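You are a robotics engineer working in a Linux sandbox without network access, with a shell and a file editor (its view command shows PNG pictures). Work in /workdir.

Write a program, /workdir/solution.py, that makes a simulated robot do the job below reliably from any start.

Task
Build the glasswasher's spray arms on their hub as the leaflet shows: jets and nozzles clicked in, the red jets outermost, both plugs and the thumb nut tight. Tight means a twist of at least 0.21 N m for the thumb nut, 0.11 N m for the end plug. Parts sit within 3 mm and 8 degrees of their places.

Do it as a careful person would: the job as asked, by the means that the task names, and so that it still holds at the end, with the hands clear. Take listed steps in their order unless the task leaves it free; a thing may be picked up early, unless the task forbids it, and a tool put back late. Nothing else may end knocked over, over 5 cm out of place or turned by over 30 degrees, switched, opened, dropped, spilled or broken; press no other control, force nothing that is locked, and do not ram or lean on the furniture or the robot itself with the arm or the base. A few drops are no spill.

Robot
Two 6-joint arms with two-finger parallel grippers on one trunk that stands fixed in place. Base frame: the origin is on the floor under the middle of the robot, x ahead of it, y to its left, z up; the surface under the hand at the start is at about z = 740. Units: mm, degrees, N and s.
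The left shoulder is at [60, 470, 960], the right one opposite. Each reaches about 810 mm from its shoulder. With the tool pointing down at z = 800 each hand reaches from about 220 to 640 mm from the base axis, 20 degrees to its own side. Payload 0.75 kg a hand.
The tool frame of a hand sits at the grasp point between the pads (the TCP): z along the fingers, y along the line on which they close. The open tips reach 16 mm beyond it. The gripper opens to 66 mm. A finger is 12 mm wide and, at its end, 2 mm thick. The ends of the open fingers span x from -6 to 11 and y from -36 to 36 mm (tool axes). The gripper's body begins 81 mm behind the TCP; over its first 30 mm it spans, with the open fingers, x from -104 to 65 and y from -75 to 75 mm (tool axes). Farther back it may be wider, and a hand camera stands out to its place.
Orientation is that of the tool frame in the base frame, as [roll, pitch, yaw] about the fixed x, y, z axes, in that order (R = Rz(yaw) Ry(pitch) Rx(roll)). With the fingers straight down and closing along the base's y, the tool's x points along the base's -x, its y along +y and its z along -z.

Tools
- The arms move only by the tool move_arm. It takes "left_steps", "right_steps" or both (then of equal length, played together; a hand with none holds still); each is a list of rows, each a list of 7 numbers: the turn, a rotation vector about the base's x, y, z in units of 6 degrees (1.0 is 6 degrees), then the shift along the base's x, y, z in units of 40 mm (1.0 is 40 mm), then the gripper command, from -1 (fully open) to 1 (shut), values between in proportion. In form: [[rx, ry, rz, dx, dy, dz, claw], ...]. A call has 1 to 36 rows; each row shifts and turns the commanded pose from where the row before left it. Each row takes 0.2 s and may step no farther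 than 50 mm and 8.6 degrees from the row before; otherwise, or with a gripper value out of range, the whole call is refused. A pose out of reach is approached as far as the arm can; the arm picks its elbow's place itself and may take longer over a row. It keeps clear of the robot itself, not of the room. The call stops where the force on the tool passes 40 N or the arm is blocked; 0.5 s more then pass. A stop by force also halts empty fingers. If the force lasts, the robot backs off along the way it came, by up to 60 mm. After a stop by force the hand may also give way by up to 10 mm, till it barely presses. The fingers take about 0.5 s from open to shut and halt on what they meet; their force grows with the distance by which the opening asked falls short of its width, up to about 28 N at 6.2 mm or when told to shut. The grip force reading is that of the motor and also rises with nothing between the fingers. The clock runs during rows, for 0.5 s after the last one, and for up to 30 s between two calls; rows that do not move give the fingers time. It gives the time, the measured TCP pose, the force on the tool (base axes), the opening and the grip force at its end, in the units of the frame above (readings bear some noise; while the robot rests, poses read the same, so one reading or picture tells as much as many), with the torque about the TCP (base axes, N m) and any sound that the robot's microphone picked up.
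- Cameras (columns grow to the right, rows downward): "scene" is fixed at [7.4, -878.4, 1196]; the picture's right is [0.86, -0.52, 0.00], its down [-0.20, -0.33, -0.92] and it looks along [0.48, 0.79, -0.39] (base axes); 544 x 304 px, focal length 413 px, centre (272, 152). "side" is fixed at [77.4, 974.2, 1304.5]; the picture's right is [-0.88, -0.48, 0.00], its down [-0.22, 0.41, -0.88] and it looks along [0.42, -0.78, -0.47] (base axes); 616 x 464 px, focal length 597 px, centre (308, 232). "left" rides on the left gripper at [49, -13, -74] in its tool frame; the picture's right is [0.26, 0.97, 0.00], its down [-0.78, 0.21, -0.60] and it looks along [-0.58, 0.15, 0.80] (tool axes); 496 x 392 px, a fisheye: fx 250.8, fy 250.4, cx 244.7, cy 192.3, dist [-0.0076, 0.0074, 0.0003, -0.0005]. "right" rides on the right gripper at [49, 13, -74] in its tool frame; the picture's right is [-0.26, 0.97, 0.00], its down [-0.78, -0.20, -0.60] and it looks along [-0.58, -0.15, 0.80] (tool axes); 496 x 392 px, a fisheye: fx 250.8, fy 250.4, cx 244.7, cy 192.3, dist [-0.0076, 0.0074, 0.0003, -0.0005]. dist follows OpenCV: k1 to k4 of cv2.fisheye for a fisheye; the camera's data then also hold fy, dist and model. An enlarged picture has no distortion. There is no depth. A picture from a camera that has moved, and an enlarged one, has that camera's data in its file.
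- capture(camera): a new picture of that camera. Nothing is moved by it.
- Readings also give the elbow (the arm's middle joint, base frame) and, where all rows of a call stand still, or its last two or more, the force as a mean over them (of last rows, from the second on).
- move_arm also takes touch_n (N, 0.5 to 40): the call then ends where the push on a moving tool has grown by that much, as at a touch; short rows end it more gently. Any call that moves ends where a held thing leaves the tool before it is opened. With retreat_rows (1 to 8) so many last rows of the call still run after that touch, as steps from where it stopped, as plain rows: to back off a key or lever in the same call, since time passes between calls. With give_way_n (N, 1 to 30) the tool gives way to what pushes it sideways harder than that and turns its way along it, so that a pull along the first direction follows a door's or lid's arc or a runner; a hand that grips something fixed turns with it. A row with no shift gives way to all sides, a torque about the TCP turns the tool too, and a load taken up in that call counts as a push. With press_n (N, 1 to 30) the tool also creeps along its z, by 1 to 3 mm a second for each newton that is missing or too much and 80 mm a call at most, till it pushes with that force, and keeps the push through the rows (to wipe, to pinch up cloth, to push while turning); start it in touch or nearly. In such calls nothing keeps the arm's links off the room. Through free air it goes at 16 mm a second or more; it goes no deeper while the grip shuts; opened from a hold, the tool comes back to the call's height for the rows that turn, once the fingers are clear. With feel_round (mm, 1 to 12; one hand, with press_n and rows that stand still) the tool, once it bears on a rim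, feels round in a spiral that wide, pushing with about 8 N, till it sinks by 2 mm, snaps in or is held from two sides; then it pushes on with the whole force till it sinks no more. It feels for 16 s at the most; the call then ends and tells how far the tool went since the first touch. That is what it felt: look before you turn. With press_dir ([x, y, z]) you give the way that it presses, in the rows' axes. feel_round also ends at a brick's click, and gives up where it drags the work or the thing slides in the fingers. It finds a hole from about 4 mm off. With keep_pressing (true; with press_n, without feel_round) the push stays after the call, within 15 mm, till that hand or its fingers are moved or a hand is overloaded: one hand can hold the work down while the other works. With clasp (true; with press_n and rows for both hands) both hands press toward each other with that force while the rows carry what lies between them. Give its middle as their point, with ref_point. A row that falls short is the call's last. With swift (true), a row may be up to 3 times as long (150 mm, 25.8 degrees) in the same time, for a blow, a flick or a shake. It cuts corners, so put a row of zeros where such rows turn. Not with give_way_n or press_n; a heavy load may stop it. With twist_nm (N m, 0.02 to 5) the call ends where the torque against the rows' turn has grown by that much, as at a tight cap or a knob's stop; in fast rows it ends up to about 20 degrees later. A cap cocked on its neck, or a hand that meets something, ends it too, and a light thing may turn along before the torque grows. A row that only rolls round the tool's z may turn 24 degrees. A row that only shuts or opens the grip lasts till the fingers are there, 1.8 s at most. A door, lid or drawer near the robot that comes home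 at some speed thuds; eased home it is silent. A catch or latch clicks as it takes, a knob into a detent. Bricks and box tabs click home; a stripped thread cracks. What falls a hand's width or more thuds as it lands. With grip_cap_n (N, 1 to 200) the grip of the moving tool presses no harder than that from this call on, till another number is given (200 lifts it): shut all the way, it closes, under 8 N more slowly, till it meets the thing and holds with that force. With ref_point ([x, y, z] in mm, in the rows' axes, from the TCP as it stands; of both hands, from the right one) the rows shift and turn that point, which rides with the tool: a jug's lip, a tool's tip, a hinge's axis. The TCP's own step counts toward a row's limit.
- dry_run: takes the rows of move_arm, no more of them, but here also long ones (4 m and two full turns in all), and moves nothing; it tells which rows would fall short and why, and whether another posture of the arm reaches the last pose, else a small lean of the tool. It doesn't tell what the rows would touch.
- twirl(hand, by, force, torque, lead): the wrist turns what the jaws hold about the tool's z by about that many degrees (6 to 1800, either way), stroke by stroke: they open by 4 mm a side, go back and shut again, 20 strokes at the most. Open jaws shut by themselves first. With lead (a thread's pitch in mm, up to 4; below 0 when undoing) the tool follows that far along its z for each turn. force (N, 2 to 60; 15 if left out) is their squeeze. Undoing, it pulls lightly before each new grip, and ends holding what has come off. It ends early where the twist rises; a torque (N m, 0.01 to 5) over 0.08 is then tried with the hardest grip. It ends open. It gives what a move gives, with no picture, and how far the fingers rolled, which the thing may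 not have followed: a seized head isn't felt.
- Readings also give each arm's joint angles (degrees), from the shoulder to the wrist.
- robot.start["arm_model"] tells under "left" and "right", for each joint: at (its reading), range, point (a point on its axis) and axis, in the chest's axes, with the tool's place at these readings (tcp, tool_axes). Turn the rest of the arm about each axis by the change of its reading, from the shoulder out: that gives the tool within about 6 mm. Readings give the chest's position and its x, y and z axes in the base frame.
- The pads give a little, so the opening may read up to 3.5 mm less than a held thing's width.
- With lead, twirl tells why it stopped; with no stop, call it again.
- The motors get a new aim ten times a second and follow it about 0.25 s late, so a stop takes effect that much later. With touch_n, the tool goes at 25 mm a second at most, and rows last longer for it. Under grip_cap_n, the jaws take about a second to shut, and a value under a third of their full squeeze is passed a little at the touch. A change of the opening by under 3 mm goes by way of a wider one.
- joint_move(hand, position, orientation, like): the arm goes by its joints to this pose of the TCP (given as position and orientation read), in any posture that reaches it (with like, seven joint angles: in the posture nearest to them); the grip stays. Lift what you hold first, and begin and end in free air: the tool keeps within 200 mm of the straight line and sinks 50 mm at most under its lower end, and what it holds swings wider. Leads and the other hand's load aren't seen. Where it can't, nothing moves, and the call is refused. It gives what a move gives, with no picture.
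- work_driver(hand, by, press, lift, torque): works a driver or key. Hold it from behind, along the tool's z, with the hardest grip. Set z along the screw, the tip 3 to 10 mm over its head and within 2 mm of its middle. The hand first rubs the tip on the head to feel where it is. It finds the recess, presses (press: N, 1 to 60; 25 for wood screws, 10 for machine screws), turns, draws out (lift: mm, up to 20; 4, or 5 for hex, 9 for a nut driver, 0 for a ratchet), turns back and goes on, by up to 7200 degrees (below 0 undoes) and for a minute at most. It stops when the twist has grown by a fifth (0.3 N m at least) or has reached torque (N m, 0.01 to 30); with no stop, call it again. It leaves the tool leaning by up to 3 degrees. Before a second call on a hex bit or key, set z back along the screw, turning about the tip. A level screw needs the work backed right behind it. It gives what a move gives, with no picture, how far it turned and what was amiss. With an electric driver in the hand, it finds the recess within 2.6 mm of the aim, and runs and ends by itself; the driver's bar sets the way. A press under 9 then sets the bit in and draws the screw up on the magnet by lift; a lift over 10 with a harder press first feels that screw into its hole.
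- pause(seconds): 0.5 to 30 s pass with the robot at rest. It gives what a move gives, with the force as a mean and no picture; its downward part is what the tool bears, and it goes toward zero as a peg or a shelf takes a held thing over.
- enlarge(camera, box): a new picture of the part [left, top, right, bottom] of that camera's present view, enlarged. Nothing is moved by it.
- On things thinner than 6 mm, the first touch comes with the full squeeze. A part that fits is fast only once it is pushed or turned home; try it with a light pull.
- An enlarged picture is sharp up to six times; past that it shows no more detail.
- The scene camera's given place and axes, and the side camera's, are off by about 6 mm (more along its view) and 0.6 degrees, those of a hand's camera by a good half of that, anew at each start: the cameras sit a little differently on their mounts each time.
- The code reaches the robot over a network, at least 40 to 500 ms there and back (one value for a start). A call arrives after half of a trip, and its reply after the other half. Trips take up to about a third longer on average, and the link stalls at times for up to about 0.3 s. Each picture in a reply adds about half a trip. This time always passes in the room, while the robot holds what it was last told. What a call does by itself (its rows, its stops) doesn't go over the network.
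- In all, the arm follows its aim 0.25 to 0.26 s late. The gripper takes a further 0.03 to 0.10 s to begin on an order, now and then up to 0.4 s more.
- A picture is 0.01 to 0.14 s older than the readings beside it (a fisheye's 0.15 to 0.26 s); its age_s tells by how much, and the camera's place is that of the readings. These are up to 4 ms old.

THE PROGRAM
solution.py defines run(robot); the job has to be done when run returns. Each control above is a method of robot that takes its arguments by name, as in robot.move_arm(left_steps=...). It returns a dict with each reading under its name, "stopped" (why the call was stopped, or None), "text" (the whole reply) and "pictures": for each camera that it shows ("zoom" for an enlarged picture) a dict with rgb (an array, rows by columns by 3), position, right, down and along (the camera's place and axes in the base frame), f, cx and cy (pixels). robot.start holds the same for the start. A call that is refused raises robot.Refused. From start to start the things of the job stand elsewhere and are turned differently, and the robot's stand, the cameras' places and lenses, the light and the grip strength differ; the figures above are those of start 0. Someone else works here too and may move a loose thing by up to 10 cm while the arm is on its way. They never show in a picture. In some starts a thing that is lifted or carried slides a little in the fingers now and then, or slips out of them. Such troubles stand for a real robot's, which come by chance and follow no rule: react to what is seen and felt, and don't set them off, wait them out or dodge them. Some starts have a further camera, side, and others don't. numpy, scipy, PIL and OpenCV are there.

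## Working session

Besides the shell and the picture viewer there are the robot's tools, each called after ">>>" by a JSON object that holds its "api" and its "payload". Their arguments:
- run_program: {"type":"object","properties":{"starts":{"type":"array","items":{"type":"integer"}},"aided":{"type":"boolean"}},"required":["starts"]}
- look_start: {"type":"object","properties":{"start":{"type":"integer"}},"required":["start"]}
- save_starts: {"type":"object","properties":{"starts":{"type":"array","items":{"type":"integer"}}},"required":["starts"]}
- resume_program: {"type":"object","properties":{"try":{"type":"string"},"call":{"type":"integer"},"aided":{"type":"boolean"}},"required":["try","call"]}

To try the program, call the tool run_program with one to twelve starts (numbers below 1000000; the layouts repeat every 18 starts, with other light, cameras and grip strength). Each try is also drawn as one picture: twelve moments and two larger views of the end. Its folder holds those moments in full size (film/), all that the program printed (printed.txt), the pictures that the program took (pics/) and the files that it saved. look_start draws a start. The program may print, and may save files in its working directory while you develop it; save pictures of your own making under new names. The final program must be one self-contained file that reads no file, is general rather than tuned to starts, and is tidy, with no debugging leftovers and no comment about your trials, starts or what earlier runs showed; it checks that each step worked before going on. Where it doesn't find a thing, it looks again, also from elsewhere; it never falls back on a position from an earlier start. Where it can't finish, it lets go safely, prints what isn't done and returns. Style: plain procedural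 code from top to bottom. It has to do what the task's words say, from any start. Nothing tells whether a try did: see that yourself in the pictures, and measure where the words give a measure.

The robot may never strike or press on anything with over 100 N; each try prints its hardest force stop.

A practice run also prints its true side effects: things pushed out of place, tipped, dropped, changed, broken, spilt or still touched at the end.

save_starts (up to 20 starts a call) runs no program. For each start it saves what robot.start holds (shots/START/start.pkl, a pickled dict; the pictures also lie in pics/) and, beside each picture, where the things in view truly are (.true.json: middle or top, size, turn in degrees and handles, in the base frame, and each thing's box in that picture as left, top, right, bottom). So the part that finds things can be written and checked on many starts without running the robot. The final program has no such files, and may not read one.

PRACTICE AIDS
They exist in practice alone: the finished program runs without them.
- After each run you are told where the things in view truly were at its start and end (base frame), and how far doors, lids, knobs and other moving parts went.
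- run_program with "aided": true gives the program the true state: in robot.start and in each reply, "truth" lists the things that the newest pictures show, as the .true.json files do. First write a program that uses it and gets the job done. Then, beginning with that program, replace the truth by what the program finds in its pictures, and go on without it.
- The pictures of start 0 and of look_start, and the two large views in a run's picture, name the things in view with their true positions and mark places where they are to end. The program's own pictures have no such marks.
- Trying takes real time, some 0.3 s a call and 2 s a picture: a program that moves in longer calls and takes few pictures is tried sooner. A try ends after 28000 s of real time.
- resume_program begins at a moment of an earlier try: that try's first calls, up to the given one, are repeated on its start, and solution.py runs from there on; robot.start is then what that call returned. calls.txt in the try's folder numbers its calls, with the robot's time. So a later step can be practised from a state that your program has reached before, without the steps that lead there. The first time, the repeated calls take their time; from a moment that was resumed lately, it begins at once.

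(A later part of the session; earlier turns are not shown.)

>>> {"api": "run_program", "payload": {"starts": [3,12,1]}}

```text
start 3: the program ran to its end; ended at 1598 s after 837 calls; force stops 0; side effects: none; picture: runs/022_start3/film.png
truly, at the start (base frame, mm): spray arm hub middle [457.0, 28.0, 816.0], turned -83.0 degrees; scrap screen middle [555.0, -320.0, 757.0], turned -90.0 degrees; bearing ring middle [526.0, 448.0, 754.0], turned 5.0 degrees; wash arm middle [490.0, 315.0, 759.0], turned 0.0 degrees; spacer sleeve middle [565.0, 181.0, 753.0], turned -173.0 degrees; rinse arm middle [479.0, 596.0, 748.0], turned 90.0 degrees; thrust washer middle [634.0, 374.0, 752.0], turned -97.0 degrees; thumb nut middle [635.0, 63.0, 750.0], turned -61.0 degrees; wash jet middle [532.0, -417.0, 749.0], turned 133.0 degrees; wash jet middle [671.0, -273.0, 751.0], turned 140.0 degrees; wash jet middle [523.0, -129.0, 751.0], turned -150.0 degrees; wash jet middle [281.0, -341.0, 751.0], turned 102.0 degrees; drive jet middle [438.0, -439.0, 751.0], turned 24.0 degrees; drive jet middle [421.0, -132.0, 751.0], turned 73.0 degrees; end plug middle [294.0, -101.0, 756.0], turned 71.0 degrees; end plug middle [312.0, -186.0, 760.0], turned -100.0 degrees
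truly, at the end (base frame, mm): spray arm hub middle [422.0, 63.0, 816.0], turned -83.0 degrees; scrap screen middle [422.0, 63.0, 766.0], turned 1.0 degrees; bearing ring middle [422.0, 63.0, 801.0], turned -38.0 degrees; wash arm middle [422.0, 63.0, 818.0], turned -79.0 degrees; spacer sleeve middle [565.0, 181.0, 753.0], turned -173.0 degrees; rinse arm middle [479.0, 596.0, 748.0], turned 90.0 degrees; thrust washer middle [634.0, 374.0, 752.0], turned -97.0 degrees; thumb nut middle [635.0, 63.0, 750.0], turned -61.0 degrees; wash jet middle [532.0, -417.0, 749.0], turned 133.0 degrees; wash jet middle [671.0, -273.0, 751.0], turned 140.0 degrees; wash jet middle [523.0, -129.0, 751.0], turned -150.0 degrees; wash jet middle [281.0, -341.0, 751.0], turned 102.0 degrees; drive jet middle [438.0, -439.0, 751.0], turned 24.0 degrees; drive jet middle [307.0, -37.0, 751.0], turned 85.0 degrees; end plug middle [452.0, -97.0, 835.0], turned 58.0 degrees; end plug middle [392.0, 225.0, 841.0], turned -111.0 degrees
Traceback (most recent call last):
  File "solution.py", line 2005, in guarded
    try: fn(robot)
         ~~^^^^^^^
  File "solution.py", line 2063, in main
    do_step(step); world.next=step+1; checkpoint(step)
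    ~~~~~~~^^^^^^
  File "solution.py", line 1983, in do_step
    raise RuntimeError(f"the {kind} could not be fitted")
RuntimeError: the end plug could not be fitted

start 12: the program ran to its end; ended at 1237 s after 716 calls; force stops 0; side effects: none; picture: runs/022_start12/film.png
truly, at the start (base frame, mm): spray arm hub middle [495.0, 150.0, 816.0], turned -90.0 degrees; scrap screen middle [555.0, -220.0, 757.0], turned -90.0 degrees; bearing ring middle [671.0, 549.0, 754.0], turned -163.0 degrees; wash arm middle [498.0, 399.0, 759.0], turned -6.0 degrees; spacer sleeve middle [456.0, 293.0, 753.0], turned 136.0 degrees; rinse arm middle [505.0, 474.0, 756.0], turned -96.0 degrees; thrust washer middle [502.0, 682.0, 744.0], turned -59.0 degrees; thumb nut middle [660.0, -119.0, 750.0], turned -28.0 degrees; wash jet middle [313.0, -176.0, 755.0], turned -15.0 degrees; wash jet middle [540.0, -13.0, 751.0], turned 132.0 degrees; wash jet middle [287.0, 50.0, 751.0], turned 149.0 degrees; wash jet middle [393.0, 45.0, 751.0], turned 126.0 degrees; drive jet middle [348.0, 74.0, 751.0], turned -33.0 degrees; drive jet middle [333.0, 22.0, 751.0], turned -48.0 degrees; end plug middle [578.0, -344.0, 752.0], turned -8.0 degrees; end plug middle [440.0, -361.0, 756.0], turned -136.0 degrees
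truly, at the end (base frame, mm): spray arm hub middle [440.0, 132.0, 816.0], turned -97.0 degrees; scrap screen middle [439.0, 133.0, 766.0], turned -104.0 degrees; bearing ring middle [440.0, 132.0, 801.0], turned 93.0 degrees; wash arm middle [440.0, 132.0, 818.0], turned -98.0 degrees; spacer sleeve middle [440.0, 132.0, 842.0], turned -92.0 degrees; rinse arm middle [440.0, 132.0, 863.0], turned -97.0 degrees; thrust washer middle [502.0, 682.0, 744.0], turned -59.0 degrees; thumb nut middle [660.0, -119.0, 750.0], turned -28.0 degrees; wash jet middle [429.0, 53.0, 833.0], turned 46.0 degrees; wash jet middle [451.0, 211.0, 831.0], turned 158.0 degrees; wash jet middle [433.0, 85.0, 831.0], turned 136.0 degrees; wash jet middle [446.0, 180.0, 831.0], turned 112.0 degrees; drive jet middle [455.0, 243.0, 831.0], turned -24.0 degrees; drive jet middle [425.0, 21.0, 831.0], turned -42.0 degrees; end plug middle [462.0, 293.0, 835.0], turned -108.0 degrees; end plug middle [418.0, -28.0, 835.0], turned -94.0 degrees
Traceback (most recent call last):
  File "solution.py", line 2005, in guarded
    try: fn(robot)
         ~~^^^^^^^
  File "solution.py", line 2063, in main
    do_step(step); world.next=step+1; checkpoint(step)
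    ~~~~~~~^^^^^^
  File "solution.py", line 1983, in do_step
    raise RuntimeError(f"the {kind} could not be fitted")
RuntimeError: the nozzle could not be fitted

start 1: the program ran to its end; ended at 894 s after 508 calls; force stops 0; side effects: none; picture: runs/022_start1/film.png
truly, at the start (base frame, mm): spray arm hub middle [545.0, 0.0, 816.0], turned -90.0 degrees; scrap screen middle [605.0, -370.0, 757.0], turned -90.0 degrees; bearing ring middle [623.0, 161.0, 746.0], turned 68.0 degrees; wash arm middle [540.0, 265.0, 759.0], turned 0.0 degrees; spacer sleeve middle [539.0, 140.0, 753.0], turned -57.0 degrees; rinse arm middle [540.0, 340.0, 756.0], turned -90.0 degrees; thrust washer middle [339.0, 200.0, 744.0], turned 75.0 degrees; thumb nut middle [582.0, -507.0, 750.0], turned 11.0 degrees; wash jet middle [367.0, -259.0, 755.0], turned 58.0 degrees; wash jet middle [432.0, -148.0, 751.0], turned 72.0 degrees; wash jet middle [337.0, -393.0, 751.0], turned 15.0 degrees; wash jet middle [367.0, -309.0, 755.0], turned 89.0 degrees; drive jet middle [575.0, -191.0, 751.0], turned -94.0 degrees; drive jet middle [379.0, -45.0, 751.0], turned 122.0 degrees; end plug middle [525.0, -183.0, 756.0], turned 77.0 degrees; end plug middle [546.0, -271.0, 760.0], turned -11.0 degrees
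truly, at the end (base frame, mm): spray arm hub middle [535.0, 2.0, 816.0], turned -91.0 degrees; scrap screen middle [536.0, 2.0, 766.0], turned -90.0 degrees; bearing ring middle [536.0, 2.0, 801.0], turned 48.0 degrees; wash arm middle [535.0, 2.0, 818.0], turned -92.0 degrees; spacer sleeve middle [605.0, 401.0, 761.0], turned -26.0 degrees; rinse arm middle [540.0, 340.0, 756.0], turned -90.0 degrees; thrust washer middle [373.0, 508.0, 744.0], turned -169.0 degrees; thumb nut middle [582.0, -507.0, 750.0], turned 11.0 degrees; wash jet middle [367.0, -259.0, 755.0], turned 58.0 degrees; wash jet middle [432.0, -148.0, 751.0], turned 72.0 degrees; wash jet middle [337.0, -393.0, 751.0], turned 15.0 degrees; wash jet middle [367.0, -309.0, 755.0], turned 89.0 degrees; drive jet middle [575.0, -191.0, 751.0], turned -94.0 degrees; drive jet middle [360.0, -160.0, 751.0], turned 122.0 degrees; end plug middle [538.0, 168.0, 840.0], turned 79.0 degrees; end plug middle [529.0, -160.0, 835.0], turned -1.0 degrees
Traceback (most recent call last):
  File "solution.py", line 2005, in guarded
    try: fn(robot)
         ~~^^^^^^^
  File "solution.py", line 2063, in main
    do_step(step); world.next=step+1; checkpoint(step)
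    ~~~~~~~^^^^^^
  File "solution.py", line 1983, in do_step
    raise RuntimeError(f"the {kind} could not be fitted")
RuntimeError: the end plug could not be fitted
```

```bash
cd /workdir && wc -l dev/src/*.py && ls runs | tail -8
```

```text
   360 dev/src/a_base.py
    63 dev/src/b_calib.py
   217 dev/src/c_fit.py
   166 dev/src/d_things.py
    68 dev/src/dbg.py
   165 dev/src/e_find.py
   138 dev/src/f_plan.py
    82 dev/src/g_act.py
   147 dev/src/h_moves.py
    69 dev/src/i_hub.py
   189 dev/src/j_see.py
   389 dev/src/k_do.py
  2053 total
sv2
sv3
sv4
sv5
sv6
sv7
sv8
sv9
```

```bash
cd /workdir && cat dev/src/a_base.py
```

```text
"""Builds the glasswasher's spray arms on their hub, in the order of the leaflet."""
from types import SimpleNamespace as Record

import cv2
import numpy as np
from scipy.fft import fft2, ifft2
from scipy.ndimage import gaussian_filter1d
from scipy.sparse import coo_matrix
from scipy.sparse.csgraph import dijkstra
from scipy.spatial import cKDTree
from scipy.spatial.transform import Rotation

HANDS = ("left", "right")
TABLE = 740.0
UP = np.array([0.0, 0.0, 1.0])
world = Record()


# ---------------------------------------------------------------- geometry

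def turn(vector):
    """Rotation matrices of rotation vectors given in degrees."""
    vector = np.asarray(vector, float)
    return Rotation.from_rotvec(vector.reshape(-1, 3), degrees=True).as_matrix().reshape(vector.shape + (3,))


def turn_of(matrix):
    return Rotation.from_matrix(matrix).as_rotvec(degrees=True)


def about(axis, degrees):
    """Rotation matrices about the x (0), y (1) or z (2) axis."""
    angle = np.radians(degrees)
    matrix = np.zeros(np.shape(angle) + (3, 3))
    i, j = (axis + 1) % 3, (axis + 2) % 3
    matrix[..., axis, axis] = 1
    matrix[..., i, i] = matrix[..., j, j] = np.cos(angle)
    matrix[..., j, i] = np.sin(angle)
    matrix[..., i, j] = -np.sin(angle)
    return matrix


def norm(vector):
    return np.sqrt((np.asarray(vector, float) ** 2).sum(-1))


def unit(vector):
    return vector / (norm(vector)[..., None] + 1e-12)


def apply(matrix, vector):
    return (matrix @ np.asarray(vector, float)[..., None])[..., 0]


def inverse(matrix):
    return np.swapaxes(matrix, -1, -2)


def wrap(degrees, period=360):
    return (degrees + period / 2) % period - period / 2


def bearing(vector):
    return np.degrees(np.arctan2(vector[..., 1], vector[..., 0]))


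def angle_between(first, second):
    return np.degrees(np.arccos(np.clip((first * second).sum(-1), -1, 1)))


def tilt_of(direction):
    return angle_between(direction, UP)


def heading(degrees):
    return about(2, degrees)[..., 0]


def grid(*axes):
    """All combinations of the given values, one to a row."""
    return np.stack(np.meshgrid(*axes, indexing="ij"), -1).reshape(-1, len(axes)).astype(float)


# ---------------------------------------------------------------- kinematics

UPPER_ARM, FOREARM, HAND_LENGTH = 305.94, 300.0, 200.0
FINGERTIP = np.array([2.9, 0.0, 16.4])
STIFFNESS = np.array([1.2, 2.5, 2.4, 1.0, 1.0, 0.35])  # N m for each degree
FINGERS_DOWN = np.diag([-1.0, 1.0, -1.0])
JOINT_LOW = np.array([-150, -60, 15, -165, 9, -168.0])
JOINT_HIGH = np.array([150, 81, 150, 165, 121, 168.0])


def tool_axes(yaw, lean=0.0, roll=0.0):
    """The tool faces yaw, its fingers reach out that way by lean, and it is rolled sideways."""
    return about(2, yaw) @ about(0, roll) @ about(1, -np.asarray(lean)) @ FINGERS_DOWN


def elbow_and_wrist(hand, joints):
    swing, upper, fore = about(2, joints[..., 0]), joints[..., 1], joints[..., 1] + joints[..., 2]
    elbow = hand.shoulder + UPPER_ARM * (swing @ about(1, upper))[..., 2]
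    return elbow, elbow + FOREARM * (swing @ about(1, fore))[..., 2]


def pose_of(hand, joints):
    axes = (about(2, joints[..., 0]) @ about(1, joints[..., 1] + joints[..., 2]) @ about(2, joints[..., 3])
            @ about(1, joints[..., 4]) @ about(2, joints[..., 5]))
    return elbow_and_wrist(hand, joints)[1] + HAND_LENGTH * axes[..., 2], axes


def joints_of(hand, place, axes):
    wrist = place - HAND_LENGTH * axes[..., 2] - hand.shoulder
    cosine = (norm(wrist) ** 2 - UPPER_ARM ** 2 - FOREARM ** 2) / (2 * UPPER_ARM * FOREARM)
    bend = np.arccos(np.clip(cosine, -1, 1))
    lift = (np.arctan2(norm(wrist[..., :2]), wrist[..., 2])
            - np.arctan2(FOREARM * np.sin(bend), UPPER_ARM + FOREARM * np.cos(bend)))
    rest = inverse(about(2, bearing(wrist)) @ about(1, np.degrees(lift + bend))) @ axes
    return np.degrees(np.stack([np.radians(bearing(wrist)), lift, bend,
                                np.arctan2(rest[..., 1, 2], rest[..., 0, 2]),
                                np.radians(tilt_of(rest[..., 2])),
                                np.arctan2(rest[..., 2, 1], -rest[..., 2, 0])], -1))


def joint_margin(hand, joints):
    """Degrees by which true joint angles stay inside the arm's useful range."""
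    read = joints - hand.offset
    return np.minimum(read - JOINT_LOW, JOINT_HIGH - read).min(-1)


# ---------------------------------------------------------------- robot calls

def call(name, **arguments):
    reply = getattr(world.robot, name)(**arguments)
    if "left_position" in reply:
        world.reading = reply
    world.heard += " " + str(reply.get("heard", ""))
    debug_call(name, arguments, reply)  #DBG
    return reply


def reading(hand, name):
    return world.reading[hand.name + "_" + name]


def read_pose(hand):
    angles = reading(hand, "orientation")
    return np.array(reading(hand, "position")), Rotation.from_euler("xyz", angles, degrees=True).as_matrix()


def true_joints(hand):
    return joints_of(hand, *read_pose(hand)) + hand.offset


def true_pose(hand):
    return pose_of(hand, true_joints(hand))


def camera_axes(picture):
    return Rotation.from_matrix(np.c_[picture["right"], picture["down"], picture["along"]]).as_matrix()


def set_up(robot):
    world.robot, world.reading, world.hands, world.heard = robot, robot.start, [], ""
    world.hub, world.loose, world.fitted = None, [], {}
    for name in HANDS:
        shoulder = np.add(robot.start["arm_model"][name]["point"][1], robot.start["chest position"])
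        hand = Record(name=name, side=np.sign(shoulder[1]), shoulder=shoulder.round(), offset=np.zeros(6),
                      opening=66.0, held=None, bias=np.zeros(6))
        place, axes = read_pose(hand)
        picture = robot.start["pictures"][name]
        hand.given_mount = (axes.T @ (picture["position"] - place), axes.T @ camera_axes(picture))
        hand.mount = hand.given_mount
        hand.lens = lens_of(picture)
        hand.command = joints_of(hand, place, axes)
        world.hands.append(hand)


# ---------------------------------------------------------------- motion

def sag_and_friction(joints):
    """How far each joint hangs below its aim, and how far it trails it, in degrees."""
    sag = np.zeros(joints.shape) + [0, 0.62, 0.57, 0, -0.18, 0]
    sag[..., 1] += 0.9 * np.sin(np.radians(joints[..., 1]))
    friction = np.zeros(joints.shape) + [0.25, 0, 0.5, 0.19, 0.15, 0.33]
    friction[..., 1] = 0.58 * sag[..., 1]
    return sag, friction


def rows_for(hand, commands):
    places, axes = pose_of(hand, np.vstack([hand.command, commands]))
    claw = np.full((len(commands), 1), np.clip(1 - hand.opening / 33, -1, 1))
    return np.hstack([turn_of(axes[1:] @ inverse(axes[:-1])) / 6, np.diff(places, axis=0) / 40, claw]).tolist()


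def play(moves, **options):
    """Sends (hand, commanded joints) pairs of equal length as rows; False if the move was stopped."""
    for first in range(0, len(moves[0][1]), 36):
        rows = {hand.name + "_steps": rows_for(hand, path[first:first + 36]) for hand, path in moves}
        reply = call("move_arm", **rows, **options)
        for hand, path in moves:
            hand.command = path[first:first + 36][-1]
            debug_lag(hand, reply, options)  #DBG
        if reply["stopped"]:
            for hand, _ in moves:
                anchor(hand)
            return False
    return True


def path_lengths(hand, path):
    """Distance along a joint path, in which a degree of turn counts as 5.5 mm."""
    places, axes = pose_of(hand, path)
    steps = np.maximum(norm(np.diff(places, axis=0)), 5.5 * norm(turn_of(axes[1:] @ inverse(axes[:-1]))))
    return np.r_[0, np.cumsum(steps + 1e-6)]


def along(path, lengths, at):
    return np.stack([np.interp(at, lengths, column) for column in path.T], -1)


def give_under(hand, joints, force):
    """By how many degrees the aim has to lie beyond each soft joint for the fingertips to exert a force."""
    places, axes = pose_of(hand, joints + 0.01 * np.vstack([np.zeros(6), np.eye(6)]))
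    tips = places + axes @ FINGERTIP
    return (tips[1:] - tips[0]) @ force / np.radians(10) / STIFFNESS


def paced(hand, waypoints, speed, force):
    """Commands, one to a row, that lead through true joint angles with an easy start and end."""
    path = np.vstack([true_joints(hand), waypoints]) - hand.offset
    path = along(path, np.arange(len(path)), np.linspace(0, len(path) - 1, 6 * len(path)))
    lengths = path_lengths(hand, path)
    for count in range(1, 400):
        steps = np.minimum(speed, np.minimum(np.arange(1, count + 1) * 10.0, np.arange(count, 0, -1) * 7.0 - 3))
        if steps.sum() >= lengths[-1]:
            break
    path = along(path, lengths, np.r_[0, np.cumsum(steps)] / steps.sum() * lengths[-1])
    sag, friction = sag_and_friction(path[1:])
    sag += hand.bias - give_under(hand, path[len(path) // 2], force)
    commands, lead = path[1:] - sag, np.clip((hand.command - path[0] + sag[0]) / friction[0], -1, 1)
    for row, change in enumerate(np.diff(path, axis=0)):
        lead = np.clip(lead + change / 0.12, -1, 1)
        commands[row] += lead * friction[row]
    return commands


def within_rows(hand, commands):
    """Splits any step that is longer than a row may be."""
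    path = np.vstack([hand.command, commands])
    pieces = np.ceil(np.diff(path_lengths(hand, path)) / 45).astype(int)
    return np.vstack([np.linspace(a, b, n + 1)[1:] for a, b, n in zip(path[:-1], path[1:], pieces)])


def follow(moves, speed=40.0, rest=0, force=np.zeros(3), **options):
    """Leads each hand through its true joint angles at so many mm a row, then rests so many rows."""
    paths = [within_rows(hand, paced(hand, waypoints, speed, force)) for hand, waypoints in moves]
    count = max(map(len, paths)) + rest
    return play([(hand, path[np.minimum(np.arange(count), len(path) - 1)]) for (hand, _), path in zip(moves, paths)],
                **options)


def anchor(hand):
    """Makes the commanded pose known again, by setting it where the hand rests."""
    read = joints_of(hand, *read_pose(hand))
    hand.command = read - sag_and_friction(read)[0]
    place, axes = pose_of(hand, hand.command)
    call("joint_move", hand=hand.name, position=place.tolist(), like=list(reading(hand, "joint angles")),
         orientation=Rotation.from_matrix(axes).as_euler("xyz", degrees=True).tolist())


# ---------------------------------------------------------------- cameras

def lens_of(picture):
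    height, width = picture["rgb"].shape[:2]
    fisheye = picture.get("model") == "fisheye"
    return Record(focal=np.array([picture["f"], picture.get("fy", picture["f"])]), size=np.array([width, height]),
                  middle=np.array([picture["cx"], picture["cy"]]), dist=picture["dist"] if fisheye else None)


def distortion(lens, angle):
    return 1 + sum(k * angle ** (2 * i + 2) for i, k in enumerate(lens.dist))


def to_pixels(lens, points):
    """Pixels of points given in the camera's axes."""
    if lens.dist is None:
        return lens.middle + lens.focal * points[..., :2] / np.maximum(points[..., 2:], 1e-3)
    radius = norm(points[..., :2]) + 1e-9
    angle = np.arctan2(radius, points[..., 2])
    return lens.middle + lens.focal * points[..., :2] * (angle * distortion(lens, angle) / radius)[..., None]


def to_rays(lens, pixels):
    flat = (pixels - lens.middle) / lens.focal
    if lens.dist is None:
        return unit(np.concatenate([flat, np.ones(flat.shape[:-1] + (1,))], -1))
    angle = radius = norm(flat)[..., None] + 1e-9
    for _ in range(3):
        angle = radius / distortion(lens, angle)
    return np.concatenate([np.sin(angle) * flat / radius, np.cos(angle)], -1)


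def camera_pose(hand, place, axes):
    return place + apply(axes, hand.mount[0]), axes @ hand.mount[1]


def locate_view(view):
    view.tool = pose_of(view.hand, view.joints + view.hand.offset)
    view.place, view.axes = camera_pose(view.hand, *view.tool)


def project(view, points):
    return to_pixels(view.lens, (points - view.place) @ view.axes)


def rays(view, pixels):
    return to_rays(view.lens, np.asarray(pixels, float)) @ view.axes.T


def take_view(hand, box=None):
    """A picture of the hand's camera, enlarged if a box is given, with the camera's true pose."""
    if box is None:
        reply = call("capture", camera=hand.name)
    else:
        reply = call("enlarge", camera=hand.name, box=[float(value) for value in box])
    picture = next(iter(reply["pictures"].values()))
    axes = camera_axes(picture) @ hand.given_mount[1].T
    view = Record(hand=hand, rgb=picture["rgb"], lens=lens_of(picture), opening=reading(hand, "opening"),
                  joints=joints_of(hand, picture["position"] - axes @ hand.given_mount[0], axes))
    locate_view(view)
    debug_view(view, reply)  #DBG
    return view


# ---------------------------------------------------------------- the gripper

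FINGER = [(16.4, -2.1, 7.9, 0.1, 1.7), (-24, -16.5, 16, 4, 19.5), (-45, -24, 27, 6, 26), (-81, -30, 28, 0, 30)]


def finger_sections(opening, margin=0.0):
    """Corners of both fingers' cross-sections in the tool's axes, by finger and section."""
    return np.array([[[(x, side * (opening / 2 + y), z + margin) for x in (back - margin, front + margin)
                       for y in (inner - margin, outer + margin)] for z, back, front, inner, outer in FINGER]
                     for side in (-1, 1)])


def clear_of_fingers(view, margin):
    """A mask of the picture without the lens's dark rim, the gripper and so many mm round the fingers."""
    width, height = view.lens.size
    lines = to_rays(view.lens, grid(np.arange(1, height, 4), np.arange(1, width, 4))[:, ::-1])
    clear = (lines[:, 2] > 0.52) & (lines @ view.hand.mount[1][2] > 0.34)
    mask = cv2.resize(np.uint8(255) * clear.reshape(-1, (width + 2) // 4), (width, height), interpolation=cv2.INTER_NEAREST)
    mask[:3], mask[-3:], mask[:, :3], mask[:, -3:] = 0, 0, 0, 0
    for finger in finger_sections(view.opening, margin):
        for corners in np.hstack([finger[:-1], finger[1:]]):
            points = corners[:, None] + np.linspace(0, 1, 9)[:, None, None, None] * (corners - corners[:, None])
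            local = (points.reshape(-1, 3) - view.hand.mount[0]) @ view.hand.mount[1]
            pixels = np.clip(to_pixels(view.lens, local[local[:, 2] > 1]), -2e4, 2e4)
            cv2.fillConvexPoly(mask, cv2.convexHull(pixels.round().astype(np.int32)), 0)
    return mask
```

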